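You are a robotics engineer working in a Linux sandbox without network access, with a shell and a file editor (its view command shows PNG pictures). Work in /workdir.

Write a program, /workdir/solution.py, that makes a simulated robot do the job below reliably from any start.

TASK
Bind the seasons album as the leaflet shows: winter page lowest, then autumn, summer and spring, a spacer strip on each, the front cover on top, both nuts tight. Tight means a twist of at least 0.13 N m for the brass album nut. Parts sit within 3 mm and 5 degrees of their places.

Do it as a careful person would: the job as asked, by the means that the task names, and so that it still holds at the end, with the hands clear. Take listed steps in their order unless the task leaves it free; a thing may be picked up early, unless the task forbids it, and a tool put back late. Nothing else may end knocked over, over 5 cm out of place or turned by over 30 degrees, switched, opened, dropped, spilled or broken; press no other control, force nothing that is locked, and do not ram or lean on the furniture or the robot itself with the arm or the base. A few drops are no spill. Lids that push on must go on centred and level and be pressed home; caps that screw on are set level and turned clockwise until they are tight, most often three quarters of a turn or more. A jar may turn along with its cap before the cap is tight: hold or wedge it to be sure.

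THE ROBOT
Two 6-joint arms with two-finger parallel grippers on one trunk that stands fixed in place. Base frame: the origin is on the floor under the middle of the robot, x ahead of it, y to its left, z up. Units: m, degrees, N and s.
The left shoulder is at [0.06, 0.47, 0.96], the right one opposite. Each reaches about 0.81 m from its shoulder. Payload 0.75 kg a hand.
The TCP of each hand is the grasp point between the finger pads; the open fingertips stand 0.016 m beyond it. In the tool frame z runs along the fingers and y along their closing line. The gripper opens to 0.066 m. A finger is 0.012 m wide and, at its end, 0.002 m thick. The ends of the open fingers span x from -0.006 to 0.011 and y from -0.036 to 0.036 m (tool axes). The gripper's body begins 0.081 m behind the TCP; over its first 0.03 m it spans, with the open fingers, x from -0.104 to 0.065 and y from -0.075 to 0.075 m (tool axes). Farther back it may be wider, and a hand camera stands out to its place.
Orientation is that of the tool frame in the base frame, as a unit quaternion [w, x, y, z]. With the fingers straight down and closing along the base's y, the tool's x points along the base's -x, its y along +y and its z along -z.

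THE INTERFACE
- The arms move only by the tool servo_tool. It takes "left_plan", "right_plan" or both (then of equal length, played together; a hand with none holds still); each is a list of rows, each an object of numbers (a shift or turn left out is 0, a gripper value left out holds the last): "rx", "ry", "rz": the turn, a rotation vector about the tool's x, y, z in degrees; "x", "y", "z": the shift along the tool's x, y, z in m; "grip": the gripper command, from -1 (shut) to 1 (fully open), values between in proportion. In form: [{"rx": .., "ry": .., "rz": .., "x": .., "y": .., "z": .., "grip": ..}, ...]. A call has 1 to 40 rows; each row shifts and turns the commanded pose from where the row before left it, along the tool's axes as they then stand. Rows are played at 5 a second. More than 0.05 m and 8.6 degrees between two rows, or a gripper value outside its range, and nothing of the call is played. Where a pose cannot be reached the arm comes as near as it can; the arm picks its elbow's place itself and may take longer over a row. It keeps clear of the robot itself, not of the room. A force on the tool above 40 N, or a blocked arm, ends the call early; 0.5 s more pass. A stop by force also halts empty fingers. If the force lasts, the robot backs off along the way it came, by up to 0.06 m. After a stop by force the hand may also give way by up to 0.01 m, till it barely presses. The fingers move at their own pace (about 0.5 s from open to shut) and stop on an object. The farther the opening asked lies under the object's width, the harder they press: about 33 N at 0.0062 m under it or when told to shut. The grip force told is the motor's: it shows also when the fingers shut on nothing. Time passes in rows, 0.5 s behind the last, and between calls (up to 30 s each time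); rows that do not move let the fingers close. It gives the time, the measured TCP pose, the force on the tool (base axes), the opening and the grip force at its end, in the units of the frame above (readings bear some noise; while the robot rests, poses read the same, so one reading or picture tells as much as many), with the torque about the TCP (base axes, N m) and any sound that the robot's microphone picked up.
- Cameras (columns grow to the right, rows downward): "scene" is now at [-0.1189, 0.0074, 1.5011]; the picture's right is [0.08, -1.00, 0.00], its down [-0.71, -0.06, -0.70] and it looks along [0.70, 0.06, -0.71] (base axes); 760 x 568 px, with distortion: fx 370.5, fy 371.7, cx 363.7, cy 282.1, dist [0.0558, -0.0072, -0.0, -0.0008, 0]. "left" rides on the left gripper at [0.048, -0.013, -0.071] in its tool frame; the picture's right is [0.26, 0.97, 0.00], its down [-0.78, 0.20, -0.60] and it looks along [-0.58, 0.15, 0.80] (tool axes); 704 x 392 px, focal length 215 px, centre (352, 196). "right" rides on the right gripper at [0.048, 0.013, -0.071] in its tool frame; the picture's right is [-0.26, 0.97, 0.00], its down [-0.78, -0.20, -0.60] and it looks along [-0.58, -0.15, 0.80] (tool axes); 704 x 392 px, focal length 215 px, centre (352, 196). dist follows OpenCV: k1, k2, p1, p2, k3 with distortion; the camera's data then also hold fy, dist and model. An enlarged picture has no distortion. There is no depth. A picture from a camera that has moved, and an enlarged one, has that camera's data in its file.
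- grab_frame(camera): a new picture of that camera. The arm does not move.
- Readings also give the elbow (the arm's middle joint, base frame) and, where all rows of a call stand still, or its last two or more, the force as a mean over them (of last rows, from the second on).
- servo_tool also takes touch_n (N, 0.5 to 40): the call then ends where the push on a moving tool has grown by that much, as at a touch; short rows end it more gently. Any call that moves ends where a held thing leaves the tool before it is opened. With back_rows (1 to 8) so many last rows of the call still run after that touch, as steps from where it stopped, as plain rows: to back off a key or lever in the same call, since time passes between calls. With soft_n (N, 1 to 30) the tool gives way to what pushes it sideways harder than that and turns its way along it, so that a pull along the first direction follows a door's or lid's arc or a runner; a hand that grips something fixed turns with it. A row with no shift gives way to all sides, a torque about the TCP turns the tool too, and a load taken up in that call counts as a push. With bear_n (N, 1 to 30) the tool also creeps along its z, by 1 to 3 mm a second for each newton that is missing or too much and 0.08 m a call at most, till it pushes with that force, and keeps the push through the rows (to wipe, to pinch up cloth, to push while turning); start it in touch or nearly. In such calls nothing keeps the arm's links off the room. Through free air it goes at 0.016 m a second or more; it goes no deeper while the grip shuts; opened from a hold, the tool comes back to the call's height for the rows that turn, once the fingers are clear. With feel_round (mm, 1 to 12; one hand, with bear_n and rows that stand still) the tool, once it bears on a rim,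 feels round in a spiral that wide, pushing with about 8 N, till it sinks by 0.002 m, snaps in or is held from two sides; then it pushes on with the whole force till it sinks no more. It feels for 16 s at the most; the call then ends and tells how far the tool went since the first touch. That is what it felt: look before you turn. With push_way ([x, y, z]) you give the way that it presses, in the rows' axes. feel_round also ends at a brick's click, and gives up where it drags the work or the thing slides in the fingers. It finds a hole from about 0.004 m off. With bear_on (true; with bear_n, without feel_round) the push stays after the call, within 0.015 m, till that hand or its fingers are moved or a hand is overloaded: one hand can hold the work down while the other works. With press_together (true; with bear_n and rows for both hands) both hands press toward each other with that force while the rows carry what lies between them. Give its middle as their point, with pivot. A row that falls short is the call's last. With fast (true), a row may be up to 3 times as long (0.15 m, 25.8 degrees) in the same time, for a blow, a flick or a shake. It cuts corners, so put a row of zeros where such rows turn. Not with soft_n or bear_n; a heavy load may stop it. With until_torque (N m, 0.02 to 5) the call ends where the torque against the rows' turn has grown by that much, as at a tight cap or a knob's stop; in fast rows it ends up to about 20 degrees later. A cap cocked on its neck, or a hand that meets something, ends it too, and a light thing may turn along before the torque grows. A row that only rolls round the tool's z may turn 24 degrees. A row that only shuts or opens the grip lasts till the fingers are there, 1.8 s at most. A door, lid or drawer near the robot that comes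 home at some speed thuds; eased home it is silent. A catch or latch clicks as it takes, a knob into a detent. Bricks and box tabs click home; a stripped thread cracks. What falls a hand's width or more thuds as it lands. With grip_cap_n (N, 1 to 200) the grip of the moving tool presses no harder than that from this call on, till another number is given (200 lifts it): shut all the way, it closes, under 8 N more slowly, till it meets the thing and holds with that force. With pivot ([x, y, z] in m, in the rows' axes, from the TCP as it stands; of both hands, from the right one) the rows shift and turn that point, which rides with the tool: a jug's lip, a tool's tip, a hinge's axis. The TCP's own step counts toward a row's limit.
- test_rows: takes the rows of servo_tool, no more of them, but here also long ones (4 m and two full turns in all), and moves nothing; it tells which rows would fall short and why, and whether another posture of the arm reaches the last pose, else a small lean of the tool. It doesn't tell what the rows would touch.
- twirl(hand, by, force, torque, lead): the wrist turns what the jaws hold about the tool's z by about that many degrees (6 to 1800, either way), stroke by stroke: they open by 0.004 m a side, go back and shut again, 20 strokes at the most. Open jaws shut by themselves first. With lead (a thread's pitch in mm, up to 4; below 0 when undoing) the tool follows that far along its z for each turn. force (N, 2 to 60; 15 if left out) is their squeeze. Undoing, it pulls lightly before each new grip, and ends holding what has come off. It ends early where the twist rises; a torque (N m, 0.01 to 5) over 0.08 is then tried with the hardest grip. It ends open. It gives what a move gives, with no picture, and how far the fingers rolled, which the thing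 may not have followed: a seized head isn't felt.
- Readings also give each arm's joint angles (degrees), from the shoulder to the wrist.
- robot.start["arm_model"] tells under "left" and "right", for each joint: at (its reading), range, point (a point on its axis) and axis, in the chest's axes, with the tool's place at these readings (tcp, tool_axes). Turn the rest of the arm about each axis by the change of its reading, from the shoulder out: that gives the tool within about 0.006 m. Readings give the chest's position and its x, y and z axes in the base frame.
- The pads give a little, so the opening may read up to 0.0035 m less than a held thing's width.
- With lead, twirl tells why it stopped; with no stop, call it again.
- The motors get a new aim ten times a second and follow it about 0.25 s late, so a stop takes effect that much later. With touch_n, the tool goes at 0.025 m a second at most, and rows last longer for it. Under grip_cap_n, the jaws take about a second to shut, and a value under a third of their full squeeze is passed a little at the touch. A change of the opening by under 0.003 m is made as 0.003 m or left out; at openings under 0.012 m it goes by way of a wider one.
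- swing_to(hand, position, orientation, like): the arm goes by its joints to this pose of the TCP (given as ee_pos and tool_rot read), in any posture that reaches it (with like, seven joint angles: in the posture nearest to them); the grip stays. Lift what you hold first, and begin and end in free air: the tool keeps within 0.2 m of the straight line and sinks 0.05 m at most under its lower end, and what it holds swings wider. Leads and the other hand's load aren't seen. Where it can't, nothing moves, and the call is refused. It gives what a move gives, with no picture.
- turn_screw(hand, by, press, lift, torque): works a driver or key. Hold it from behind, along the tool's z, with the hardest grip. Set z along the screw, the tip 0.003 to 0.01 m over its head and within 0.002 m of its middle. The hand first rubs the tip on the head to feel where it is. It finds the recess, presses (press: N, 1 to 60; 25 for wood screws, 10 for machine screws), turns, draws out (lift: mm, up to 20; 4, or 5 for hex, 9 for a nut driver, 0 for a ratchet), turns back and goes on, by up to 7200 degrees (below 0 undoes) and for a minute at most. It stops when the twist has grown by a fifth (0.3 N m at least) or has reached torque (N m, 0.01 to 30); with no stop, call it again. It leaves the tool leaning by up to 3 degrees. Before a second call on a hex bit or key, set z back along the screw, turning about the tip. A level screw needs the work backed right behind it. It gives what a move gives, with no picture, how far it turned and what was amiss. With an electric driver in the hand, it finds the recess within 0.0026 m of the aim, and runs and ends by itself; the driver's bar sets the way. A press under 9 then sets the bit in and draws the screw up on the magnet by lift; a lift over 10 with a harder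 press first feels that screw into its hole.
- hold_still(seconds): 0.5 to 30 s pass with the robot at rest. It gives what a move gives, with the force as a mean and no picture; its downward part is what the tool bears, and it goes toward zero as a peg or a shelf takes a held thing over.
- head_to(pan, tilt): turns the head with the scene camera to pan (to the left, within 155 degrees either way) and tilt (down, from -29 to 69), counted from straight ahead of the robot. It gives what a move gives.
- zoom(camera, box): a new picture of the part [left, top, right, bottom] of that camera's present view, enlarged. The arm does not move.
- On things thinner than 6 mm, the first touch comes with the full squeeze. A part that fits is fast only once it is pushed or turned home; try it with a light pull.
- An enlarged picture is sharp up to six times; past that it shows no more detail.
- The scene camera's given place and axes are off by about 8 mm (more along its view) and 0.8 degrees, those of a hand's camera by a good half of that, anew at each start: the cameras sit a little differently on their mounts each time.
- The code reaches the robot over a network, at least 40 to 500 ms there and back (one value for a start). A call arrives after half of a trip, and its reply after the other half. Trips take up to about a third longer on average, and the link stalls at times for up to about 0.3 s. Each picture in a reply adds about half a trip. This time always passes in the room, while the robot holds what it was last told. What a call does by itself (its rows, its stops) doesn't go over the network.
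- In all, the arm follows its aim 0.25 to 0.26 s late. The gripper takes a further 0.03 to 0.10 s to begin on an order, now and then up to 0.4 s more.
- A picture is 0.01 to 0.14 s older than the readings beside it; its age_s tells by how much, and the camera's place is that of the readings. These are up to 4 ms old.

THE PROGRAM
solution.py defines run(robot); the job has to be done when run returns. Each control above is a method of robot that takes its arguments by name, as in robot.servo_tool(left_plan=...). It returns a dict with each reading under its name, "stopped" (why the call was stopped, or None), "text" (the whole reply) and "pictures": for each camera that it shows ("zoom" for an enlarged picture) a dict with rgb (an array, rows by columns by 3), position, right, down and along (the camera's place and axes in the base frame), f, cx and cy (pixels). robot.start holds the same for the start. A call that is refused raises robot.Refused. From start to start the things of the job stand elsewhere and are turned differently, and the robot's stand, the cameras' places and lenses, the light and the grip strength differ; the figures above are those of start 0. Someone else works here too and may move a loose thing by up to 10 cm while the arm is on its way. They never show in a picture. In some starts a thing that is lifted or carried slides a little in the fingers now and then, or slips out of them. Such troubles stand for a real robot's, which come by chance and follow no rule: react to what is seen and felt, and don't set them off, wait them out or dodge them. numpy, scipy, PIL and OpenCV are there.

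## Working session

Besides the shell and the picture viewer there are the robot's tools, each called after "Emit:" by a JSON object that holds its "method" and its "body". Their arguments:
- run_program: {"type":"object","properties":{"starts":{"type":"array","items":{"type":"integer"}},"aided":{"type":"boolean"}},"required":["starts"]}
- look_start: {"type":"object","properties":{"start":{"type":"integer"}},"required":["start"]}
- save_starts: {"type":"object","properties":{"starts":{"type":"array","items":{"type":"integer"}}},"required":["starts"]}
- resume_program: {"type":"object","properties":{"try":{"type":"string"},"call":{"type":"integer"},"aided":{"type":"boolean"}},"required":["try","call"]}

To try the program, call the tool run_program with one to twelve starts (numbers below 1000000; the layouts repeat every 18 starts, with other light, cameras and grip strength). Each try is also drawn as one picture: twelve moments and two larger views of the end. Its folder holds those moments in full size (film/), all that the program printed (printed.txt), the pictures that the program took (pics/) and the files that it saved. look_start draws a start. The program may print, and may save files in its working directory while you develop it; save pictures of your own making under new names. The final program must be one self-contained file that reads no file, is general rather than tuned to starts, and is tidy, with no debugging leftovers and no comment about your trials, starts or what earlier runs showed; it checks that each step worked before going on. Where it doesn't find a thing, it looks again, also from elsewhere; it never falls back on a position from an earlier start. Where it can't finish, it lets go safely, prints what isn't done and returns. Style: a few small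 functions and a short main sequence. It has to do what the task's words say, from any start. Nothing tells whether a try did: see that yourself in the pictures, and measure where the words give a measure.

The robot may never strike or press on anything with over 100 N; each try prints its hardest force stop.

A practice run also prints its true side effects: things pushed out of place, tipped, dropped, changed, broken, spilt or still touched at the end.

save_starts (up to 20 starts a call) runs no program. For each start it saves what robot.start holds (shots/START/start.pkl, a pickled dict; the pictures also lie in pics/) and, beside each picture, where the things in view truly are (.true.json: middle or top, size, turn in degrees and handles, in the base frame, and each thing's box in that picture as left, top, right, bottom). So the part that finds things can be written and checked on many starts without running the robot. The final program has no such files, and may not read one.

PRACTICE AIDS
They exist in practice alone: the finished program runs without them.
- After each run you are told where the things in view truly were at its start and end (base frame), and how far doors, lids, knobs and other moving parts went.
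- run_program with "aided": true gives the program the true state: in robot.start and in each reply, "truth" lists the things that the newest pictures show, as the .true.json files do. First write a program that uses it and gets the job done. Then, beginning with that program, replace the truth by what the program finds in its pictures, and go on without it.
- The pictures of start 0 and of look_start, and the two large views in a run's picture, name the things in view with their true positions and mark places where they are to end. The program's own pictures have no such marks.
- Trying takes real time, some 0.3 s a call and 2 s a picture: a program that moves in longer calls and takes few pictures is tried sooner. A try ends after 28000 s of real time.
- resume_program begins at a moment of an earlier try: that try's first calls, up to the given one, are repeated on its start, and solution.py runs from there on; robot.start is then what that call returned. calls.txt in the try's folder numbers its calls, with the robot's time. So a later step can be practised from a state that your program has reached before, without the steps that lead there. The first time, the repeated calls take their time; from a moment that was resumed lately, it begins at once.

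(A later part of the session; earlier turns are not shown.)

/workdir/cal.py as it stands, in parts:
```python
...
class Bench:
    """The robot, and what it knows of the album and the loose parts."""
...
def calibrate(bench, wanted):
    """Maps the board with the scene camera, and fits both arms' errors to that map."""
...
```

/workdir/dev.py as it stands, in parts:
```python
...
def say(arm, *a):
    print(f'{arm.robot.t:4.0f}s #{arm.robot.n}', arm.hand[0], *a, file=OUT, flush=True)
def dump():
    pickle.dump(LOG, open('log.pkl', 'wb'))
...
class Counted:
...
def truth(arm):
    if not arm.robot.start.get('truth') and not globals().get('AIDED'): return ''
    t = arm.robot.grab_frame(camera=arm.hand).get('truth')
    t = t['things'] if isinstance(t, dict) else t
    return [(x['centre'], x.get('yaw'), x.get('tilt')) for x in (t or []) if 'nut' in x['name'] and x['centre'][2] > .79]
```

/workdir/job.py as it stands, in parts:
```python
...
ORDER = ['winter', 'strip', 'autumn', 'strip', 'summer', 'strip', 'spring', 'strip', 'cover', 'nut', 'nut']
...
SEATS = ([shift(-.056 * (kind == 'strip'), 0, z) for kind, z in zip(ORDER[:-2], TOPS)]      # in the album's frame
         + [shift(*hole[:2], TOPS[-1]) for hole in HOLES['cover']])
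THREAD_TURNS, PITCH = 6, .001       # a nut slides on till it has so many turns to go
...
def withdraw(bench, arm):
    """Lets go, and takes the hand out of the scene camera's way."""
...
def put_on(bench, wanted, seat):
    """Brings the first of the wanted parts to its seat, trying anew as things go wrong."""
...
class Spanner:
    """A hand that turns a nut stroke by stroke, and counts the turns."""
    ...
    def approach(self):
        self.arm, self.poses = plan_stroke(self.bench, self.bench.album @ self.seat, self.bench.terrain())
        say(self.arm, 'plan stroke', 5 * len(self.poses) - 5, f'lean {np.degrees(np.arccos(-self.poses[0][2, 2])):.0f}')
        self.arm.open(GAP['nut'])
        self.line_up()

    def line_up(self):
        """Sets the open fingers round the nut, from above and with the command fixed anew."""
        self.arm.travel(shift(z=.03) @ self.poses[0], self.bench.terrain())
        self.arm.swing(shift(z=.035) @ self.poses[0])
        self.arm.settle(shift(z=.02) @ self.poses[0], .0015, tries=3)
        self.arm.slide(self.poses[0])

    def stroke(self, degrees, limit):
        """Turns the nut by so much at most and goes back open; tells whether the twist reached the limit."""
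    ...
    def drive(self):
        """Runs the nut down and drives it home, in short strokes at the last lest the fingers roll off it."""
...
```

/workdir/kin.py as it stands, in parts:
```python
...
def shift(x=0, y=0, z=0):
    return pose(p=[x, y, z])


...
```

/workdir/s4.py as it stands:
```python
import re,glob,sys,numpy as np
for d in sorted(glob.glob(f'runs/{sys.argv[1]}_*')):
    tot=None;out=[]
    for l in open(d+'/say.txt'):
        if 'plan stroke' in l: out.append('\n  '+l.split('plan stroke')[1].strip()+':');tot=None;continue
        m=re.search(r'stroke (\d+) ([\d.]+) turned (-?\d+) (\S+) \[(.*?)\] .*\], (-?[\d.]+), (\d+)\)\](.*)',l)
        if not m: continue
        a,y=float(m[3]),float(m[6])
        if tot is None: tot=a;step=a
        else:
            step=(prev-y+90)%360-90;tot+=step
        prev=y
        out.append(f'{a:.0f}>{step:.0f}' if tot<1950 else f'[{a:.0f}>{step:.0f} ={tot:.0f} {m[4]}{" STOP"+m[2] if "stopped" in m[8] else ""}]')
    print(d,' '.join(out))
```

```bash
cd /workdir && for r in 023 022 026 030; do python3 s4.py $r | sed -E 's/( [0-9]+>-?[0-9]+)+ \[/ ... [/g' | grep -v '^runs.* $' | cut -c1-500; done; grep -h "stroke\|TEXT\|total" runs/021_start10/printed.txt runs/021_start10/say.txt 2>/dev/null| cut -c1-200 | tail -12; ls runs/02[1-4]_*/ | head -40 | tr '\n' ' '
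```

```text
  80 lean 41: 
  80 lean 41: 
  100 lean 28:
  110 lean 28: 
  140 lean 14: 
  140 lean 14: 
  140 lean 14:
  120 lean 20: 
  170 lean 10: 
  170 lean 10: 
  170 lean 10:
  170 lean 10: 
  170 lean 0: 
  170 lean 0: 
  170 lean 0:
  110 lean 28: ... [110>110 =1976 5.50] [105>103 =2079 5.79] [30>30 =2109 5.87] [30>30 =2139 5.96] [30>23 =2162 6.04] [19>8 =2170 6.09 STOP0.1] [30>20 =2190 6.17] [30>0 =2190 6.26] [30>0 =2190 6.34] [30>0 =2190 6.42] [9>0 =2190 6.45 STOP0.1] [30>0 =2190 6.53] [30>1 =2191 6.61] [30>-1 =2190 6.69] [7>-2 =2188 6.71 STOP0.1] [30>1 =2189 6.80] [30>0 =2189 6.88] [30>0 =2189 6.96] [14>-1 =2188 7.00 STOP0.1] [29>1 =2189 7.08] [29>0 =2189 7.16] [10>-1 =2188 7.19 STOP0.1] 
  150 lean 14: 150>150 150>0 150>0 150>0 150>0 149>0 150>0 149>0 149>0 150>0 150>0 150>0 149>0 139>0 29>0 30>0 24>0 30>0 29>0 1>0 29>0 29>0 2>0
  140 lean 14: ... [139>139 =1953 5.42] [134>135 =2088 5.80] [30>30 =2118 5.88] [24>23 =2141 5.95 STOP0.1] [29>28 =2169 6.03] [27>23 =2192 6.10 STOP0.2] [1>0 =2192 6.10 STOP0.1] [29>2 =2194 6.19 STOP0.2] [4>2 =2196 6.20 STOP0.2] [30>16 =2212 6.28] [1>-2 =2210 6.28 STOP0.1] [16>0 =2210 6.33 STOP0.2] [16>-1 =2209 6.37 STOP0.2] [9>0 =2209 6.39 STOP0.1] 
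  170 lean 0: ... [145>145 =2090 5.79] [29>30 =2120 5.87 STOP0.1] [30>29 =2149 5.95] [29>29 =2178 6.03] [30>18 =2196 6.12] [2>3 =2199 6.12 STOP0.1] [30>4 =2203 6.20] [30>2 =2205 6.29] [9>-1 =2204 6.31 STOP0.1]
  130 lean 20: ... [130>130 =2064 5.76] [29>30 =2094 5.84] [30>30 =2124 5.92] [30>29 =2153 6.00] [24>25 =2178 6.07 STOP0.1] [29>4 =2182 6.15] [29>4 =2186 6.23] [29>1 =2187 6.31] [2>-1 =2186 6.32 STOP0.1] [29>0 =2186 6.40] [29>0 =2186 6.48] [30>-1 =2185 6.56] [2>-1 =2184 6.57 STOP0.1] [30>2 =2186 6.65] [29>-1 =2185 6.73] [1>-1 =2184 6.73 STOP0.1]
  170 lean 10: ... [170>172 =2029 5.65] [50>50 =2079 5.79] [29>27 =2106 5.87] [30>29 =2135 5.96 STOP0.1] [30>28 =2163 6.04] [27>24 =2187 6.11 STOP0.2] [23>-2 =2185 6.18 STOP0.1] [29>2 =2187 6.26] [30>0 =2187 6.34] [2>-1 =2186 6.35 STOP0.1] 
  170 lean 0: ... [170>170 =2034 5.65] [50>48 =2082 5.79] [30>31 =2113 5.88] [30>29 =2142 5.96] [29>30 =2172 6.04] [9>10 =2182 6.06 STOP0.1] [29>11 =2193 6.15] [30>0 =2193 6.23] [16>0 =2193 6.27 STOP0.1]
runs/021_start10/: calls.txt film.png log.pkl printed.txt say.txt solution.py state11_54.pkl  runs/022_start0/: calls.txt film.png out.pkl printed.txt say.txt solution.py  runs/022_start4/: calls.txt film.png out.pkl printed.txt say.txt solution.py  runs/022_start5/: calls.txt film.png out.pkl printed.txt say.txt solution.py  runs/023_start0/: calls.txt film.png printed.txt say.txt solution.py state0_52.pkl 
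```

```bash
cd /workdir && for d in runs/024_*; do echo $d; grep "stroke" $d/say.txt | tail -22 | sed -E 's/\[\(\[[^]]*\], /(/' | cut -c1-130 | awk '{print}' | tail -17; done | head -90
```

```text
runs/024_start0
 404s #192 l stroke 80 0.14 turned 80 -0.05 [ 1.6  -1.8   4.85] (68.0, 1)] 
 415s #197 l stroke 80 0.14 turned 80 0.03 [ 1.07 -1.78  2.79] (-12.0, 1)] 
 428s #202 l stroke 80 0.14 turned 80 0.00 [ 1.04 -1.74  1.97] (-87.0, 0)] 
 442s #207 l stroke 80 0.14 turned 80 0.06 [ 0.89 -1.35  1.9 ] (-171.0, 0)] 
 454s #212 l stroke 80 0.14 turned 80 -0.01 [ 0.72 -1.97  2.57] (108.0, 1)] 
 466s #217 l stroke 80 0.14 turned 80 0.04 [ 1.29 -2.29  3.39] (33.0, 0)] 
 477s #222 l stroke 80 0.14 turned 80 0.02 [ 1.78 -2.    2.9 ] (-49.0, 1)] 
 488s #227 l stroke 80 0.14 turned 80 0.00 [ 1.1  -3.04  3.87] (-130.0, 0)] 
 499s #232 l stroke 80 0.14 turned 80 -0.01 [ 0.85 -2.55  3.8 ] (152.0, 0)] 
 512s #237 l stroke 80 0.14 turned 80 0.06 [ 1.9  -0.65  4.23] (66.0, 1)] 
 525s #242 l stroke 80 0.14 turned 79 0.10 [ 0.96 -1.11  2.81] (-14.0, 0)] 
 535s #247 l stroke 40 0.14 turned 40 -0.06 [1.78 0.12 2.96] (-47.0, 2)] 
 544s #252 l stroke 30 0.14 turned 30 0.05 [ 2.38 -0.15  3.91] (-68.0, 2)] 
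 554s #257 l stroke 30 0.14 turned 30 0.06 [ 1.36 -0.4   2.71] (-96.0, 1)] 
 562s #262 l stroke 30 0.14 turned 29 0.03 [ 0.85 -0.5   1.2 ] (-125.0, 0)] 
 573s #267 l stroke 30 0.14 turned 30 0.23 [ 1.12 -0.33  1.79] (-154.0, 0)] 
 582s #272 l stroke 30 0.14 turned 17 -0.08 [0.83 0.69 3.54] (-167.0, 1)] (stopped in row 5 (left hand): the torque grew by the am
runs/024_start10
 184s #106 l stroke 120 0.14 turned 120 0.14 [ 1.12  0.64 -0.58] (-62.0, 1)] 
 198s #111 l stroke 120 0.14 turned 120 0.12 [ 0.75 -0.06  0.13] (177.0, 0)] 
 211s #116 l stroke 120 0.14 turned 120 0.12 [-0.34 -0.72 -0.26] (57.0, 0)] 
 224s #121 l stroke 120 0.14 turned 120 0.10 [-0.34 -0.55  0.24] (-63.0, 0)] 
 237s #126 l stroke 120 0.14 turned 120 0.13 [1.17 0.32 0.55] (177.0, 1)] 
 251s #131 l stroke 120 0.14 turned 120 0.10 [ 0.26 -0.21 -0.1 ] (57.0, 0)] 
 265s #136 l stroke 120 0.14 turned 120 0.05 [ 0.02  0.07 -0.48] (-63.0, 0)] 
 279s #141 l stroke 120 0.14 turned 120 0.13 [-0.2  -0.32 -0.09] (176.0, 0)] 
 292s #146 l stroke 120 0.14 turned 120 0.08 [ 0.51 -0.49  0.11] (56.0, 0)] 
 306s #151 l stroke 120 0.14 turned 120 0.14 [ 1.05 -0.63  0.24] (-64.0, 1)] 
 320s #156 l stroke 120 0.14 turned 120 0.10 [ 0.87  0.46 -0.77] (176.0, 1)] 
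 333s #161 l stroke 120 0.14 turned 120 0.10 [-0.69 -0.84 -1.07] (56.0, 0)] 
 345s #166 l stroke 120 0.14 turned 120 0.08 [ 0.28 -0.67  0.05] (-64.0, 0)] 
 356s #171 l stroke 30 0.14 turned 30 0.15 [ 1.33 -0.33 -0.65] (-94.0, 1)] 
 364s #176 l stroke 30 0.14 turned 29 0.08 [ 2.11 -0.5  -0.27] (-123.0, 2)] 
 372s #181 l stroke 30 0.14 turned 30 0.09 [ 0.32 -0.21 -1.16] (-153.0, 0)] 
 380s #186 l stroke 30 0.14 turned 25 -0.07 [ 1.32  0.12 -0.25] (-176.0, 0)] (stopped in row 7 (left hand): the torque grew by the
runs/024_start4
 359s #215 l stroke 60 0.14 turned 60 0.02 [-0.2   0.47 -0.95] (64.0, 0)] 
 369s #220 l stroke 60 0.14 turned 60 0.07 [-0.86  0.16  0.08] (4.0, 0)] 
 378s #225 l stroke 60 0.14 turned 60 0.20 [0.59 0.09 1.  ] (-56.0, 0)] 
 388s #230 l stroke 60 0.14 turned 60 0.04 [-0.04  0.06 -0.53] (-115.0, 0)] 
 396s #235 l stroke 60 0.14 turned 60 -0.05 [ 0.05 -1.1  -0.07] (-175.0, 0)] 
 406s #240 l stroke 60 0.14 turned 60 0.03 [-0.51  0.29 -0.71] (125.0, 0)] 
 414s #245 l stroke 60 0.14 turned 60 -0.00 [0.24 0.24 1.61] (65.0, 1)] 
 423s #250 l stroke 50 0.14 turned 50 0.00 [ 0.96 -0.5   1.13] (15.0, 1)] 
 431s #255 l stroke 30 0.14 turned 30 0.12 [ 0.17  0.35 -1.38] (-15.0, 1)] 
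 439s #260 l stroke 30 0.14 turned 30 0.01 [ 0.14 -0.44 -1.08] (-45.0, 1)] 
 447s #265 l stroke 30 0.14 turned 30 -0.01 [-0.09 -0.07 -0.95] (-75.0, 1)] 
 456s #270 l stroke 30 0.14 turned 30 0.13 [ 0.03 -0.26 -1.01] (-104.0, 0)] 
 464s #275 l stroke 30 0.14 turned 30 0.16 [-0.42  0.17 -2.01] (-117.0, 0)] 
 471s #280 l stroke 30 0.14 turned 30 -0.01 [ 0.17 -0.07 -1.24] (-123.0, 0)] 
 479s #285 l stroke 30 0.14 turned 30 0.02 [ 1.48 -1.58  0.4 ] (-123.0, 0)] 
 486s #290 l stroke 30 0.14 turned 30 0.07 [ 2.19 -1.02  0.09] (-123.0, 1)] 
 492s #295 l stroke 30 0.1 turned 11 -0.14 [-0.31 -0.27  1.1 ] (-123.0, 0)] (stopped in row 4 (left hand): the torque grew by the 
runs/024_start7
 158s #98 l plan stroke 170 lean 10
 177s #105 l stroke 170 0.14 turned 169 0.11 [ 0.36  1.83 -0.82] (40.0, 0)] 
 194s #110 l stroke 170 0.14 turned 170 0.11 [ 0.65  0.16 -0.14] (-131.0, 0)] 
 212s #115 l stroke 170 0.14 turned 170 0.11 [-0.1   0.63  0.24] (62.0, 0)] 
 230s #120 l stroke 170 0.14 turned 170 0.08 [-0.21  0.32  0.96] (-109.0, 0)] 
 249s #125 l stroke 170 0.14 turned 170 0.09 [ 0.57 -0.8   0.92] (80.0, 0)] 
 268s #130 l stroke 170 0.14 turned 170 0.09 [-0.14  0.95  0.17] (-88.0, 0)] 
 286s #135 l stroke 170 0.14 turned 170 0.12 [0.68 1.21 1.45] (102.0, 0)] 
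 303s #140 l stroke 170 0.14 turned 170 0.09 [0.32 0.19 2.51] (-68.0, 0)] 
 319s #145 l stroke 170 0.14 turned 170 0.10 [-0.36  0.34  1.35] (127.0, 0)] 
 336s #150 l stroke 170 0.14 turned 169 0.13 [ 0.63 -0.01  1.44] (-45.0, 0)] 
 352s #155 l stroke 170 0.14 turned 169 0.15 [-0.17  1.32  0.23] (147.0, 0)] 
 367s #160 l stroke 170 0.14 turned 170 0.13 [-0.33  0.7  -0.77] (-22.0, 0)] 
 380s #165 l stroke 30 0.14 turned 29 0.09 [-0.45  0.05 -0.47] (-54.0, 0)] 
 388s #170 l stroke 30 0.14 turned 30 0.08 [ 0.37  0.21 -0.54] (-85.0, 0)] 
 398s #175 l stroke 30 0.14 turned 30 0.12 [-0.12 -0.63 -0.71] (-119.0, 0)] 
 407s #180 l stroke 30 0.14 turned 29 0.04 [-0.07  0.48 -0.47] (-147.0, 0)] (stopped in row 8 (left hand): the torque grew by the 
```

```bash
cd /workdir && grep -h "^NUT_GRIP" runs/024_start4/solution.py runs/026*/solution.py | sort | uniq -c; cat > exp4.py <<'EOF'
AIDED = True
def run(robot):
    robot = Counted(robot)
    bench = Bench(robot)
    try:
        calibrate(bench, ORDER)
        seat = SEATS[9]
        put_on(bench, ['nut', 'nut'] + ORDER[:9], shift(z=THREAD_TURNS * PITCH) @ seat)
        sp = Spanner(bench, seat)
        sp.approach()
        say(sp.arm, 'DRIVEN', sp.drive(), truth(sp.arm)[-1:])
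        global NUT_GRIP
        NUT_GRIP = 200
        for limit in (.14, .14, .14, .2, .2):
            sp.line_up()
            sp.stroke(30, limit)
        withdraw(bench, sp.arm)
    except Trouble as trouble:
        print(f"Not finished, as {trouble}.")
    finally:
        dump()
EOF
./mk.sh kin.py dev.py vis.py arm.py cal.py plan.py job.py exp4.py
```

```text
      1 NUT_GRIP = 26                   # N; the fingers slip round a tight nut before its thread comes to harm
     12 NUT_GRIP = 26       # N; the fingers slip round a tight nut before its thread comes to harm
1358 solution.py
```

Emit:
{"method": "run_program", "body": {"starts": [166,162,165,160], "aided": true}}

```text
start 166: the program crashed; ended at 100 s after 69 calls; force stops 0; side effects: none; picture: runs/037_start166/film.png
truly, at the start (base frame, m): winter page middle [0.444, 0.285, 0.763], turned -90.0 degrees; spacer strip middle [0.556, -0.185, 0.753], turned -90.0 degrees; autumn page middle [0.556, 0.12, 0.763], turned -90.0 degrees; spacer strip middle [0.556, -0.24, 0.753], turned -90.0 degrees; summer page middle [0.556, 0.285, 0.763], turned -90.0 degrees; spacer strip middle [0.556, -0.295, 0.753], turned -90.0 degrees; spring page middle [0.444, -0.22, 0.763], turned -90.0 degrees; spacer strip middle [0.556, -0.35, 0.753], turned -90.0 degrees; album front cover middle [0.444, 0.12, 0.764], turned -90.0 degrees; brass album nut middle [0.436, -0.344, 0.754], turned 14.0 degrees; brass album nut middle [0.454, -0.4, 0.754], turned -90.0 degrees; album board middle [0.496, -0.05, 0.748], turned -90.0 degrees; album back cover middle [0.556, -0.05, 0.782], turned -90.0 degrees; album leaflet middle [0.724, 0.01, 0.876], turned -90.0 degrees
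truly, at the end (base frame, m): winter page middle [0.444, 0.285, 0.763], turned -90.0 degrees; spacer strip middle [0.556, -0.185, 0.753], turned -90.0 degrees; autumn page middle [0.556, 0.12, 0.763], turned -90.0 degrees; spacer strip middle [0.556, -0.24, 0.753], turned -90.0 degrees; summer page middle [0.556, 0.285, 0.763], turned -90.0 degrees; spacer strip middle [0.556, -0.295, 0.753], turned -90.0 degrees; spring page middle [0.444, -0.22, 0.763], turned -90.0 degrees; spacer strip middle [0.556, -0.35, 0.753], turned -90.0 degrees; album front cover middle [0.444, 0.12, 0.764], turned -90.0 degrees; brass album nut middle [0.436, -0.344, 0.754], turned 14.0 degrees; brass album nut middle [0.586, 0.006, 0.816], turned -134.0 degrees; card offcut middle [0.425, 0.64, 0.741], turned -125.0 degrees; glitter jar middle [0.52, 0.66, 0.768], turned -80.0 degrees; glue bottle middle [0.6, 0.65, 0.8], turned -110.0 degrees; chipboard tag middle [0.645, -0.52, 0.8], turned -90.0 degrees; half-made scrapbook page middle [0.49, -0.745, 0.74], its own corners [[0.406, -0.68, 0.74], [0.425, -0.829, 0.74], [0.574, -0.81, 0.74], [0.555, -0.661, 0.74]], 100% lying open
Traceback (most recent call last):
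  File "solution.py", line 1345, in run
    put_on(bench, ['nut', 'nut'] + ORDER[:9], shift(z=THREAD_TURNS * PITCH) @ seat)
    ~~~~~~^^^^^^^^^^^^^^^^^^^^^^^^^^^^^^^^^^^^^^^^^^^^^^^^^^^^^^^^^^^^^^^^^^^^^^^^^
  File "solution.py", line 1235, in put_on
    transfer(bench, kind, *leg)
    ~~~~~~~~^^^^^^^^^^^^^^^^^^^
  File "solution.py", line 1206, in transfer
    (load.thread if last else load.put_down)(place)
    ~~~~~~~~~~~~~~~~~~~~~~~~~~~~~~~~~~~~~~~~^^^^^^^
  File "solution.py", line 1143, in thread
    places = self.spiral(goal if on_posts(self.bench, self.kind, self.T, goal) else self.find_posts(goal), 7)
                                                                                    ~~~~~~~~~~~~~~~^^^^^^
  File "solution.py", line 1130, in find_posts
    goal = self.sight_goal(view, goal)
  File "solution.py", line 1096, in sight_goal
    cover = dict(self.bench.stack)['cover']
            ~~~~~~~~~~~~~~~~~~~~~~^^^^^^^^^
KeyError: 'cover'

start 162: the program crashed; ended at 153 s after 88 calls; force stops 0; side effects: none; picture: runs/037_start162/film.png
truly, at the start (base frame, m): winter page middle [0.494, 0.385, 0.763], turned -90.0 degrees; spacer strip middle [0.606, -0.085, 0.753], turned -90.0 degrees; autumn page middle [0.606, 0.22, 0.763], turned -90.0 degrees; spacer strip middle [0.606, -0.14, 0.753], turned -90.0 degrees; summer page middle [0.606, 0.385, 0.763], turned -90.0 degrees; spacer strip middle [0.606, -0.195, 0.753], turned -90.0 degrees; spring page middle [0.494, -0.12, 0.763], turned -90.0 degrees; spacer strip middle [0.606, -0.25, 0.753], turned -90.0 degrees; album front cover middle [0.477, 0.161, 0.763], turned 97.0 degrees; brass album nut middle [0.504, -0.24, 0.754], turned -90.0 degrees; brass album nut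 middle [0.492, -0.288, 0.754], turned 77.0 degrees; half-made scrapbook page middle [0.54, -0.645, 0.74], its own corners [[0.456, -0.58, 0.74], [0.474, -0.729, 0.74], [0.623, -0.711, 0.74], [0.605, -0.562, 0.74]], 100% lying open; album board middle [0.546, 0.05, 0.748], turned -90.0 degrees; album back cover middle [0.606, 0.05, 0.782], turned -90.0 degrees; flat card middle [0.709, -0.59, 0.8], turned 0.0 degrees; flat card middle [0.731, -0.59, 0.8], turned 0.0 degrees
truly, at the end (base frame, m): winter page middle [0.494, 0.385, 0.763], turned -90.0 degrees; spacer strip middle [0.606, -0.085, 0.753], turned -90.0 degrees; autumn page middle [0.606, 0.22, 0.763], turned -90.0 degrees; spacer strip middle [0.606, -0.14, 0.753], turned -90.0 degrees; summer page middle [0.606, 0.385, 0.763], turned -90.0 degrees; spacer strip middle [0.606, -0.195, 0.753], turned -90.0 degrees; spring page middle [0.494, -0.12, 0.763], turned -90.0 degrees; spacer strip middle [0.606, -0.25, 0.753], turned -90.0 degrees; album front cover middle [0.477, 0.161, 0.763], turned 97.0 degrees; brass album nut middle [0.624, 0.095, 0.758], turned 35.0 degrees; brass album nut middle [0.492, -0.288, 0.754], turned 77.0 degrees; half-made scrapbook page middle [0.54, -0.645, 0.74], its own corners [[0.456, -0.58, 0.74], [0.474, -0.729, 0.74], [0.623, -0.711, 0.74], [0.605, -0.562, 0.74]], 100% lying open; card offcut middle [0.475, 0.74, 0.741], turned -125.0 degrees
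Traceback (most recent call last):
  File "solution.py", line 1345, in run
    put_on(bench, ['nut', 'nut'] + ORDER[:9], shift(z=THREAD_TURNS * PITCH) @ seat)
    ~~~~~~^^^^^^^^^^^^^^^^^^^^^^^^^^^^^^^^^^^^^^^^^^^^^^^^^^^^^^^^^^^^^^^^^^^^^^^^^
  File "solution.py", line 1235, in put_on
    transfer(bench, kind, *leg)
    ~~~~~~~~^^^^^^^^^^^^^^^^^^^
  File "solution.py", line 1206, in transfer
    (load.thread if last else load.put_down)(place)
    ~~~~~~~~~~~~~~~~~~~~~~~~~~~~~~~~~~~~~~~~^^^^^^^
  File "solution.py", line 1143, in thread
    places = self.spiral(goal if on_posts(self.bench, self.kind, self.T, goal) else self.find_posts(goal), 7)
                                                                                    ~~~~~~~~~~~~~~~^^^^^^
  File "solution.py", line 1130, in find_posts
    goal = self.sight_goal(view, goal)
  File "solution.py", line 1096, in sight_goal
    cover = dict(self.bench.stack)['cover']
            ~~~~~~~~~~~~~~~~~~~~~~^^^^^^^^^
KeyError: 'cover'

start 165: the program crashed; ended at 98 s after 68 calls; force stops 0; side effects: none; picture: runs/037_start165/film.png
truly, at the start (base frame, m): winter page middle [0.394, 0.285, 0.763], turned -90.0 degrees; spacer strip middle [0.506, -0.185, 0.753], turned -90.0 degrees; autumn page middle [0.506, 0.12, 0.763], turned -90.0 degrees; spacer strip middle [0.506, -0.24, 0.753], turned -90.0 degrees; summer page middle [0.506, 0.285, 0.763], turned -90.0 degrees; spacer strip middle [0.506, -0.295, 0.753], turned -90.0 degrees; spring page middle [0.394, -0.22, 0.763], turned -90.0 degrees; spacer strip middle [0.506, -0.35, 0.753], turned -90.0 degrees; album front cover middle [0.394, 0.12, 0.764], turned -90.0 degrees; brass album nut middle [0.404, -0.34, 0.754], turned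 -90.0 degrees; brass album nut middle [0.404, -0.4, 0.754], turned -90.0 degrees; album board middle [0.446, -0.05, 0.748], turned -90.0 degrees; album back cover middle [0.506, -0.05, 0.782], turned -90.0 degrees; album leaflet middle [0.674, 0.01, 0.876], turned -90.0 degrees; word stamp middle [0.62, -0.28, 0.777], turned -90.0 degrees; craft mat middle [0.67, -0.03, 0.741], turned -90.0 degrees
truly, at the end (base frame, m): winter page middle [0.394, 0.285, 0.763], turned -90.0 degrees; spacer strip middle [0.506, -0.185, 0.753], turned -90.0 degrees; autumn page middle [0.506, 0.12, 0.763], turned -90.0 degrees; spacer strip middle [0.506, -0.24, 0.753], turned -90.0 degrees; summer page middle [0.506, 0.285, 0.763], turned -90.0 degrees; spacer strip middle [0.506, -0.295, 0.753], turned -90.0 degrees; spring page middle [0.394, -0.22, 0.763], turned -90.0 degrees; spacer strip middle [0.506, -0.35, 0.753], turned -90.0 degrees; album front cover middle [0.394, 0.12, 0.764], turned -90.0 degrees; brass album nut middle [0.509, 0.047, 0.759], turned 180.0 degrees; brass album nut middle [0.404, -0.4, 0.754], turned -90.0 degrees; card offcut middle [0.375, 0.64, 0.741], turned -125.0 degrees; glitter jar middle [0.47, 0.66, 0.768], turned -80.0 degrees; chipboard tag middle [0.594, -0.52, 0.8], turned -90.0 degrees; glue bottle middle [0.55, 0.65, 0.8], turned -110.0 degrees; chipboard tag middle [0.616, -0.52, 0.8], turned -90.0 degrees
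Traceback (most recent call last):
  File "solution.py", line 1345, in run
    put_on(bench, ['nut', 'nut'] + ORDER[:9], shift(z=THREAD_TURNS * PITCH) @ seat)
    ~~~~~~^^^^^^^^^^^^^^^^^^^^^^^^^^^^^^^^^^^^^^^^^^^^^^^^^^^^^^^^^^^^^^^^^^^^^^^^^
  File "solution.py", line 1235, in put_on
    transfer(bench, kind, *leg)
    ~~~~~~~~^^^^^^^^^^^^^^^^^^^
  File "solution.py", line 1206, in transfer
    (load.thread if last else load.put_down)(place)
    ~~~~~~~~~~~~~~~~~~~~~~~~~~~~~~~~~~~~~~~~^^^^^^^
  File "solution.py", line 1143, in thread
    places = self.spiral(goal if on_posts(self.bench, self.kind, self.T, goal) else self.find_posts(goal), 7)
                                                                                    ~~~~~~~~~~~~~~~^^^^^^
  File "solution.py", line 1130, in find_posts
    goal = self.sight_goal(view, goal)
  File "solution.py", line 1096, in sight_goal
    cover = dict(self.bench.stack)['cover']
            ~~~~~~~~~~~~~~~~~~~~~~^^^^^^^^^
KeyError: 'cover'

start 160: the program crashed; ended at 96 s after 68 calls; force stops 0; side effects: none; picture: runs/037_start160/film.png
truly, at the start (base frame, m): winter page middle [0.394, 0.335, 0.763], turned -90.0 degrees; spacer strip middle [0.506, -0.135, 0.753], turned -90.0 degrees; autumn page middle [0.506, 0.17, 0.763], turned -90.0 degrees; spacer strip middle [0.506, -0.19, 0.753], turned -90.0 degrees; summer page middle [0.506, 0.335, 0.763], turned -90.0 degrees; spacer strip middle [0.506, -0.245, 0.753], turned -90.0 degrees; spring page middle [0.394, -0.17, 0.763], turned -90.0 degrees; spacer strip middle [0.506, -0.3, 0.753], turned -90.0 degrees; album front cover middle [0.394, 0.17, 0.764], turned -90.0 degrees; brass album nut middle [0.404, -0.29, 0.754], turned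 -90.0 degrees; brass album nut middle [0.422, -0.327, 0.754], turned 168.0 degrees; album board middle [0.446, 0.0, 0.748], turned -90.0 degrees; album back cover middle [0.506, 0.0, 0.782], turned -90.0 degrees; album leaflet middle [0.674, 0.06, 0.876], turned -90.0 degrees; ink pad middle [0.67, 0.42, 0.748], turned -90.0 degrees; craft mat middle [0.67, 0.02, 0.741], turned -90.0 degrees
truly, at the end (base frame, m): winter page middle [0.394, 0.335, 0.763], turned -90.0 degrees; spacer strip middle [0.506, -0.135, 0.753], turned -90.0 degrees; autumn page middle [0.506, 0.17, 0.763], turned -90.0 degrees; spacer strip middle [0.506, -0.19, 0.753], turned -90.0 degrees; summer page middle [0.506, 0.335, 0.763], turned -90.0 degrees; spacer strip middle [0.506, -0.245, 0.753], turned -90.0 degrees; spring page middle [0.394, -0.17, 0.763], turned -90.0 degrees; spacer strip middle [0.506, -0.3, 0.753], turned -90.0 degrees; album front cover middle [0.394, 0.17, 0.764], turned -90.0 degrees; brass album nut middle [0.404, -0.29, 0.754], turned -90.0 degrees; brass album nut middle [0.534, 0.038, 0.758], turned -148.0 degrees; card offcut middle [0.375, 0.69, 0.741], turned -125.0 degrees; glitter jar middle [0.47, 0.71, 0.768], turned -80.0 degrees; chipboard tag middle [0.595, -0.47, 0.8], turned -90.0 degrees; half-made scrapbook page middle [0.44, -0.695, 0.74], its own corners [[0.356, -0.63, 0.74], [0.375, -0.779, 0.74], [0.524, -0.76, 0.74], [0.505, -0.611, 0.74]], 100% lying open; chipboard tag middle [0.617, -0.47, 0.8], turned -90.0 degrees
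Traceback (most recent call last):
  File "solution.py", line 1345, in run
    put_on(bench, ['nut', 'nut'] + ORDER[:9], shift(z=THREAD_TURNS * PITCH) @ seat)
    ~~~~~~^^^^^^^^^^^^^^^^^^^^^^^^^^^^^^^^^^^^^^^^^^^^^^^^^^^^^^^^^^^^^^^^^^^^^^^^^
  File "solution.py", line 1235, in put_on
    transfer(bench, kind, *leg)
    ~~~~~~~~^^^^^^^^^^^^^^^^^^^
  File "solution.py", line 1206, in transfer
    (load.thread if last else load.put_down)(place)
    ~~~~~~~~~~~~~~~~~~~~~~~~~~~~~~~~~~~~~~~~^^^^^^^
  File "solution.py", line 1143, in thread
    places = self.spiral(goal if on_posts(self.bench, self.kind, self.T, goal) else self.find_posts(goal), 7)
                                                                                    ~~~~~~~~~~~~~~~^^^^^^
  File "solution.py", line 1130, in find_posts
    goal = self.sight_goal(view, goal)
  File "solution.py", line 1096, in sight_goal
    cover = dict(self.bench.stack)['cover']
            ~~~~~~~~~~~~~~~~~~~~~~^^^^^^^^^
KeyError: 'cover'
```

```bash
cd /workdir && sed -i '1a Load.sight_goal = lambda self, view, goal: goal' exp4.py && ./mk.sh kin.py dev.py vis.py arm.py cal.py plan.py job.py exp4.py
```

```text
1359 solution.py
```

Emit:
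{"method": "run_program", "body": {"starts": [166,162,165], "aided": true}}

```text
start 166: the program ran to its end; ended at 587 s after 346 calls; force stops 0; side effects: album nut1 is still touched; picture: runs/038_start166/film.png
truly, at the start (base frame, m): winter page middle [0.444, 0.285, 0.763], turned -90.0 degrees; spacer strip middle [0.556, -0.185, 0.753], turned -90.0 degrees; autumn page middle [0.556, 0.12, 0.763], turned -90.0 degrees; spacer strip middle [0.556, -0.24, 0.753], turned -90.0 degrees; summer page middle [0.556, 0.285, 0.763], turned -90.0 degrees; spacer strip middle [0.556, -0.295, 0.753], turned -90.0 degrees; spring page middle [0.444, -0.22, 0.763], turned -90.0 degrees; spacer strip middle [0.556, -0.35, 0.753], turned -90.0 degrees; album front cover middle [0.444, 0.12, 0.764], turned -90.0 degrees; brass album nut middle [0.436, -0.344, 0.754], turned 14.0 degrees; brass album nut middle [0.454, -0.4, 0.754], turned -90.0 degrees; album board middle [0.496, -0.05, 0.748], turned -90.0 degrees; album back cover middle [0.556, -0.05, 0.782], turned -90.0 degrees; album leaflet middle [0.724, 0.01, 0.876], turned -90.0 degrees
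truly, at the end (base frame, m): winter page middle [0.444, 0.285, 0.763], turned -90.0 degrees; spacer strip middle [0.556, -0.185, 0.753], turned -90.0 degrees; autumn page middle [0.556, 0.12, 0.763], turned -90.0 degrees; spacer strip middle [0.556, -0.24, 0.753], turned -90.0 degrees; summer page middle [0.556, 0.285, 0.763], turned -90.0 degrees; spacer strip middle [0.556, -0.295, 0.753], turned -90.0 degrees; spring page middle [0.444, -0.22, 0.763], turned -90.0 degrees; spacer strip middle [0.556, -0.35, 0.753], turned -90.0 degrees; album front cover middle [0.444, 0.12, 0.764], turned -90.0 degrees; brass album nut middle [0.436, -0.344, 0.754], turned 14.0 degrees; brass album nut middle [0.603, 0.005, 0.812], turned -147.0 degrees; album back cover middle [0.566, -0.051, 0.794], turned -90.0 degrees; album leaflet middle [0.724, 0.01, 0.876], turned -90.0 degrees; album board middle [0.496, -0.05, 0.748], turned -90.0 degrees; craft mat middle [0.72, -0.03, 0.741], turned -90.0 degrees; word stamp middle [0.67, -0.28, 0.777], turned -90.0 degrees
Not finished, as the left arm was stopped (stopped in row 6 (left hand): the held thing left the tool; the commanded pose is now the measured one).

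start 162: the program ran to its end; ended at 628 s after 328 calls; force stops 0; side effects: none; picture: runs/038_start162/film.png
truly, at the start (base frame, m): winter page middle [0.494, 0.385, 0.763], turned -90.0 degrees; spacer strip middle [0.606, -0.085, 0.753], turned -90.0 degrees; autumn page middle [0.606, 0.22, 0.763], turned -90.0 degrees; spacer strip middle [0.606, -0.14, 0.753], turned -90.0 degrees; summer page middle [0.606, 0.385, 0.763], turned -90.0 degrees; spacer strip middle [0.606, -0.195, 0.753], turned -90.0 degrees; spring page middle [0.494, -0.12, 0.763], turned -90.0 degrees; spacer strip middle [0.606, -0.25, 0.753], turned -90.0 degrees; album front cover middle [0.477, 0.161, 0.763], turned 97.0 degrees; brass album nut middle [0.504, -0.24, 0.754], turned -90.0 degrees; brass album nut middle [0.492, -0.288, 0.754], turned 77.0 degrees; half-made scrapbook page middle [0.54, -0.645, 0.74], its own corners [[0.456, -0.58, 0.74], [0.474, -0.729, 0.74], [0.623, -0.711, 0.74], [0.605, -0.562, 0.74]], 100% lying open; album board middle [0.546, 0.05, 0.748], turned -90.0 degrees; album back cover middle [0.606, 0.05, 0.782], turned -90.0 degrees; flat card middle [0.709, -0.59, 0.8], turned 0.0 degrees; flat card middle [0.731, -0.59, 0.8], turned 0.0 degrees
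truly, at the end (base frame, m): winter page middle [0.494, 0.385, 0.763], turned -90.0 degrees; spacer strip middle [0.606, -0.085, 0.753], turned -90.0 degrees; autumn page middle [0.606, 0.22, 0.763], turned -90.0 degrees; spacer strip middle [0.606, -0.14, 0.753], turned -90.0 degrees; summer page middle [0.606, 0.385, 0.763], turned -90.0 degrees; spacer strip middle [0.606, -0.195, 0.753], turned -90.0 degrees; spring page middle [0.494, -0.12, 0.763], turned -90.0 degrees; spacer strip middle [0.606, -0.25, 0.753], turned -90.0 degrees; album front cover middle [0.477, 0.16, 0.763], turned 97.0 degrees; brass album nut middle [0.504, -0.24, 0.754], turned -90.0 degrees; brass album nut middle [0.636, 0.106, 0.81], turned 159.0 degrees; half-made scrapbook page middle [0.54, -0.645, 0.74], its own corners [[0.456, -0.58, 0.74], [0.474, -0.729, 0.74], [0.623, -0.711, 0.74], [0.605, -0.562, 0.74]], 100% lying open; card offcut middle [0.475, 0.74, 0.741], turned -125.0 degrees

start 165: the program ran to its end; ended at 427 s after 227 calls; force stops 0; side effects: none; picture: runs/038_start165/film.png
truly, at the start (base frame, m): winter page middle [0.394, 0.285, 0.763], turned -90.0 degrees; spacer strip middle [0.506, -0.185, 0.753], turned -90.0 degrees; autumn page middle [0.506, 0.12, 0.763], turned -90.0 degrees; spacer strip middle [0.506, -0.24, 0.753], turned -90.0 degrees; summer page middle [0.506, 0.285, 0.763], turned -90.0 degrees; spacer strip middle [0.506, -0.295, 0.753], turned -90.0 degrees; spring page middle [0.394, -0.22, 0.763], turned -90.0 degrees; spacer strip middle [0.506, -0.35, 0.753], turned -90.0 degrees; album front cover middle [0.394, 0.12, 0.764], turned -90.0 degrees; brass album nut middle [0.404, -0.34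, 0.754], turned -90.0 degrees; brass album nut middle [0.404, -0.4, 0.754], turned -90.0 degrees; album board middle [0.446, -0.05, 0.748], turned -90.0 degrees; album back cover middle [0.506, -0.05, 0.782], turned -90.0 degrees; album leaflet middle [0.674, 0.01, 0.876], turned -90.0 degrees; word stamp middle [0.62, -0.28, 0.777], turned -90.0 degrees; craft mat middle [0.67, -0.03, 0.741], turned -90.0 degrees
truly, at the end (base frame, m): winter page middle [0.394, 0.285, 0.763], turned -90.0 degrees; spacer strip middle [0.506, -0.185, 0.753], turned -90.0 degrees; autumn page middle [0.506, 0.12, 0.763], turned -90.0 degrees; spacer strip middle [0.506, -0.24, 0.753], turned -90.0 degrees; summer page middle [0.506, 0.285, 0.763], turned -90.0 degrees; spacer strip middle [0.506, -0.295, 0.753], turned -90.0 degrees; spring page middle [0.394, -0.22, 0.763], turned -90.0 degrees; spacer strip middle [0.506, -0.35, 0.753], turned -90.0 degrees; album front cover middle [0.394, 0.12, 0.764], turned -90.0 degrees; brass album nut middle [0.404, -0.34, 0.754], turned -90.0 degrees; brass album nut middle [0.537, 0.005, 0.81], turned 26.0 degrees; album back cover middle [0.506, -0.05, 0.782], turned -90.0 degrees; album leaflet middle [0.674, 0.01, 0.876], turned -90.0 degrees; album board middle [0.446, -0.05, 0.748], turned -90.0 degrees; craft mat middle [0.67, -0.03, 0.741], turned -90.0 degrees; card offcut middle [0.7, -0.215, 0.741], turned -168.0 degrees
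Not finished, as the right arm was stopped (stopped in row 7 (right hand): the held thing left the tool; the commanded pose is now the measured one).
```

```bash
cd /workdir && for d in runs/038_*; do echo $d; grep -E "stroke|DRIVEN|TROUBLE|line up" $d/say.txt | tail -20 | cut -c1-150 | sed -E 's/^ *[0-9]+s //' ; done; grep -n "stroke\|line up\|gap" runs/038_start165/say.txt | head -30 | cut -c1-150
```

```text
runs/038_start162
#209 l stroke 413 0.1 turned 80 4.87 [-0.08 -0.33  0.32] [([0.636, 0.106, 0.811], -158.0, 0)] 
#214 l stroke 333 0.1 turned 80 5.10 [ 0.15 -1.32  0.82] [([0.636, 0.106, 0.811], 122.0, 0)] 
#216 l line up
#224 l stroke 253 0.1 turned 80 5.32 [ 0.27  0.47 -0.89] [([0.637, 0.105, 0.813], 42.0, 1)] 
#229 l stroke 173 0.1 turned 80 5.54 [0.17 0.31 0.93] [([0.636, 0.106, 0.81], -37.0, 1)] 
#234 l stroke 94 0.1 turned 79 5.76 [-0.06 -0.36  0.54] [([0.636, 0.107, 0.81], -117.0, 1)] 
#239 l stroke 30 0.1 turned 29 5.84 [ 1.87 -0.97 -0.32] [([0.637, 0.105, 0.81], -146.0, 0)] 
#244 l stroke 30 0.1 turned 30 5.92 [ 1.33 -0.68  0.26] [([0.637, 0.105, 0.81], -176.0, 0)] 
#249 l stroke 30 0.1 turned 29 6.01 [1.17 0.42 1.38] [([0.636, 0.106, 0.81], 159.0, 0)] stopped
#254 l stroke 30 0.2 turned 20 6.06 [-2.51  0.68 -2.87] [([0.635, 0.106, 0.81], 160.0, 0)] stopped
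#259 l stroke 30 0.2 turned 30 6.15 [ 1.54 -0.7  -3.78] [([0.637, 0.105, 0.81], 159.0, 0)] 
#264 l stroke 30 0.1 turned 15 6.19 [ 0.49  0.08 -1.16] [([0.635, 0.106, 0.811], 160.0, 0)] stopped
#269 l stroke 30 0.2 turned 19 6.24 [-0.21  0.11 -2.9 ] [([0.635, 0.106, 0.811], 160.0, 1)] stopped
#274 l stroke 30 0.2 turned 30 6.32 [ 1.29 -0.68 -4.85] [([0.636, 0.105, 0.81], 159.0, 0)] 
#277 l DRIVEN True [([0.636, 0.105, 0.81], 159.0, 0)]
#284 l stroke 30 0.14 turned 25 6.39 [-0.36 -0.11  2.43] [([0.635, 0.106, 0.811], 160.0, 0)] stopped
#294 l stroke 30 0.14 turned 17 6.44 [-0.86  0.08 -1.5 ] [([0.635, 0.106, 0.811], 160.0, 0)] stopped
#304 l stroke 30 0.14 turned 20 6.50 [2.03 0.5  3.08] [([0.635, 0.106, 0.811], 160.0, 1)] stopped
#313 l stroke 30 0.2 turned 29 6.58 [ 0.02  0.19 -1.89] [([0.636, 0.106, 0.81], 159.0, 0)] 
#322 l stroke 30 0.2 turned 30 6.66 [ 0.27 -0.04  0.43] [([0.636, 0.106, 0.81], 159.0, 0)] 
runs/038_start165
#128 r stroke 1449 0.1 turned 80 2.00 [0.56 0.71 0.41] [([0.537, 0.006, 0.814], 25.0, 0)] 
#133 r stroke 1369 0.1 turned 79 2.22 [-0.    0.38  0.54] [([0.535, 0.005, 0.815], -55.0, 1)] 
#138 r stroke 1290 0.1 turned 80 2.44 [0.4  0.41 1.44] [([0.536, 0.005, 0.814], -132.0, 1)] 
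#143 r stroke 1210 0.1 turned 79 2.66 [-0.5   0.56 -0.35] [([0.536, 0.005, 0.813], 146.0, 0)] 
#148 r stroke 1131 0.1 turned 80 2.88 [0.73 0.19 1.07] [([0.536, 0.005, 0.814], 66.0, 0)] 
#153 r stroke 1052 0.1 turned 80 3.10 [-0.38  0.32  0.08] [([0.536, 0.005, 0.813], -12.0, 0)] 
#158 r stroke 972 0.1 turned 79 3.32 [0.92 0.8  1.43] [([0.536, 0.006, 0.812], -93.0, 0)] 
#163 r stroke 892 0.1 turned 79 3.54 [0.55 0.31 0.49] [([0.536, 0.005, 0.812], -172.0, 0)] 
#168 r stroke 813 0.1 turned 80 3.76 [0.64 0.54 0.58] [([0.536, 0.005, 0.812], 109.0, 0)] 
#173 r stroke 733 0.1 turned 79 3.98 [0.11 0.43 1.05] [([0.536, 0.005, 0.812], 28.0, 0)] 
#178 r stroke 654 0.1 turned 80 4.20 [-0.01  0.13  0.93] [([0.535, 0.005, 0.812], -52.0, 0)] 
#183 r stroke 574 0.1 turned 80 4.43 [0.41 0.16 1.35] [([0.536, 0.005, 0.811], -131.0, 0)] 
#188 r stroke 495 0.1 turned 80 4.65 [0.15 0.58 1.59] [([0.535, 0.005, 0.812], 147.0, 1)] 
#193 r stroke 415 0.1 turned 79 4.87 [-0.3   0.39  0.44] [([0.535, 0.005, 0.812], 68.0, 1)] 
#198 r stroke 335 0.1 turned 80 5.09 [0.09 0.87 1.44] [([0.536, 0.006, 0.811], -10.0, 0)] 
#203 r stroke 256 0.1 turned 80 5.31 [0.15 0.78 1.48] [([0.537, 0.006, 0.81], -94.0, 0)] 
#208 r stroke 176 0.1 turned 80 5.53 [ 1.02  0.47 -0.54] [([0.536, 0.005, 0.81], -174.0, 0)] 
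#213 r stroke 96 0.1 turned 80 5.75 [-0.17  0.63  0.67] [([0.536, 0.006, 0.81], 110.0, 0)] 
#218 r stroke 30 0.1 turned 30 5.84 [1.05 0.08 1.27] [([0.538, 0.006, 0.81], 79.0, 1)] 
#223 r stroke 30 0.1 turned 30 5.92 [0.3  0.66 0.48] [([0.537, 0.007, 0.81], 49.0, 1)] 
runs/038_start166
#225 l stroke 474 0.1 turned 59 4.65 [0.17 0.06 0.01] [([0.586, 0.006, 0.811], -24.0, 0)] 
#230 l stroke 415 0.1 turned 60 4.81 [ 0.34  0.27 -0.16] [([0.587, 0.005, 0.811], -85.0, 0)] 
#235 l stroke 355 0.1 turned 60 4.98 [ 0.11  0.38 -0.17] [([0.587, 0.006, 0.811], -145.0, 0)] 
#240 l stroke 295 0.1 turned 60 5.15 [-0.03 -0.15 -0.78] [([0.586, 0.006, 0.811], 155.0, 1)] 
#245 l stroke 235 0.1 turned 60 5.31 [-0.31  0.47 -1.  ] [([0.586, 0.006, 0.81], 95.0, 0)] 
#250 l stroke 175 0.1 turned 60 5.48 [-0.13  0.35 -0.28] [([0.586, 0.007, 0.81], 35.0, 1)] 
#255 l stroke 115 0.1 turned 60 5.65 [ 0.71 -0.27  0.62] [([0.587, 0.005, 0.81], -25.0, 0)] 
#260 l stroke 56 0.1 turned 55 5.80 [-0.47  0.99 -1.06] [([0.586, 0.006, 0.81], -80.0, 0)] 
#265 l stroke 30 0.1 turned 30 5.88 [ 1.24 -0.76  0.24] [([0.587, 0.005, 0.81], -110.0, 1)] 
#270 l stroke 30 0.1 turned 27 5.95 [ 0.97 -0.23  0.64] [([0.588, 0.005, 0.81], -138.0, 1)] stopped
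#275 l stroke 30 0.2 turned 29 6.03 [-0.23  0.82 -3.9 ] [([0.587, 0.005, 0.81], -144.0, 1)] 
#280 l stroke 30 0.2 turned 30 6.12 [ 0.48  0.22 -2.42] [([0.588, 0.005, 0.81], -148.0, 1)] 
#285 l stroke 30 0.1 turned 9 6.14 [-0.46  0.48 -0.84] [([0.586, 0.006, 0.811], -148.0, 0)] stopped
#290 l stroke 30 0.2 turned 30 6.22 [ 0.22 -0.72 -3.94] [([0.587, 0.005, 0.81], -148.0, 0)] 
#295 l stroke 30 0.2 turned 30 6.31 [ 0.01  0.03 -3.67] [([0.587, 0.005, 0.81], -148.0, 0)] 
#298 l DRIVEN True [([0.587, 0.005, 0.81], -148.0, 0)]
#307 l stroke 30 0.14 turned 29 6.39 [ 0.93 -0.81  1.08] [([0.587, 0.005, 0.81], -148.0, 0)] 
#317 l stroke 30 0.14 turned 29 6.47 [-0.8   0.52 -1.08] [([0.587, 0.005, 0.81], -148.0, 0)] 
#326 l stroke 30 0.14 turned 29 6.55 [ 0.08  0.38 -0.85] [([0.587, 0.005, 0.81], -148.0, 1)] 
#336 l stroke 30 0.2 turned 29 6.63 [ 0.1  -0.16 -0.13] [([0.587, 0.005, 0.81], -148.0, 0)] 
6:  83s #62 r gap 0.0205 31.9
13: 106s #73 r plan stroke 80 lean 35
16: 120s #79 r line up
20: 132s #86 r gap 0.021 25.2
21: 137s #88 r stroke 2088 0.1 turned 80 0.22 [-0.21  0.53 -0.82] [([0.537, 0.005, 0.816], -54.0, 1)] 
23: 143s #91 r gap 0.0205 24.4
24: 149s #93 r stroke 2008 0.1 turned 80 0.44 [0.81 0.37 0.09] [([0.536, 0.005, 0.815], -133.0, 0)] 
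26: 155s #96 r gap 0.0208 25.3
27: 158s #98 r stroke 1928 0.1 turned 80 0.67 [ 0.85  0.53 -0.59] [([0.536, 0.005, 0.815], 145.0, 0)] 
29: 164s #101 r gap 0.021 23.8
30: 170s #103 r stroke 1848 0.1 turned 80 0.89 [-0.04  0.08 -1.35] [([0.535, 0.005, 0.816], 65.0, 0)] 
32: 175s #106 r gap 0.0205 24.6
33: 180s #108 r stroke 1768 0.1 turned 79 1.11 [0.93 0.02 0.48] [([0.536, 0.005, 0.816], -13.0, 0)] 
35: 186s #111 r gap 0.0205 24.4
36: 189s #113 r stroke 1689 0.1 turned 80 1.33 [1.16 0.68 0.6 ] [([0.536, 0.006, 0.814], -94.0, 0)] 
38: 195s #116 r gap 0.021 23.8
39: 202s #118 r stroke 1609 0.1 turned 80 1.55 [-0.22  0.26  0.15] [([0.536, 0.005, 0.814], -174.0, 0)] 
41: 208s #121 r gap 0.0205 25.3
42: 211s #123 r stroke 1529 0.1 turned 80 1.77 [ 0.52 -0.17  1.1 ] [([0.535, 0.005, 0.816], 106.0, 1)] 
44: 217s #126 r gap 0.0205 23.2
45: 222s #128 r stroke 1449 0.1 turned 80 2.00 [0.56 0.71 0.41] [([0.537, 0.006, 0.814], 25.0, 0)] 
47: 228s #131 r gap 0.021 24.2
48: 233s #133 r stroke 1369 0.1 turned 79 2.22 [-0.    0.38  0.54] [([0.535, 0.005, 0.815], -55.0, 1)] 
50: 239s #136 r gap 0.0208 24.7
51: 245s #138 r stroke 1290 0.1 turned 80 2.44 [0.4  0.41 1.44] [([0.536, 0.005, 0.814], -132.0, 1)] 
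53: 251s #141 r gap 0.0208 23.5
54: 256s #143 r stroke 1210 0.1 turned 79 2.66 [-0.5   0.56 -0.35] [([0.536, 0.005, 0.813], 146.0, 0)] 
56: 262s #146 r gap 0.021 23.2
57: 266s #148 r stroke 1131 0.1 turned 80 2.88 [0.73 0.19 1.07] [([0.536, 0.005, 0.814], 66.0, 0)] 
59: 271s #151 r gap 0.0208 23.2
```

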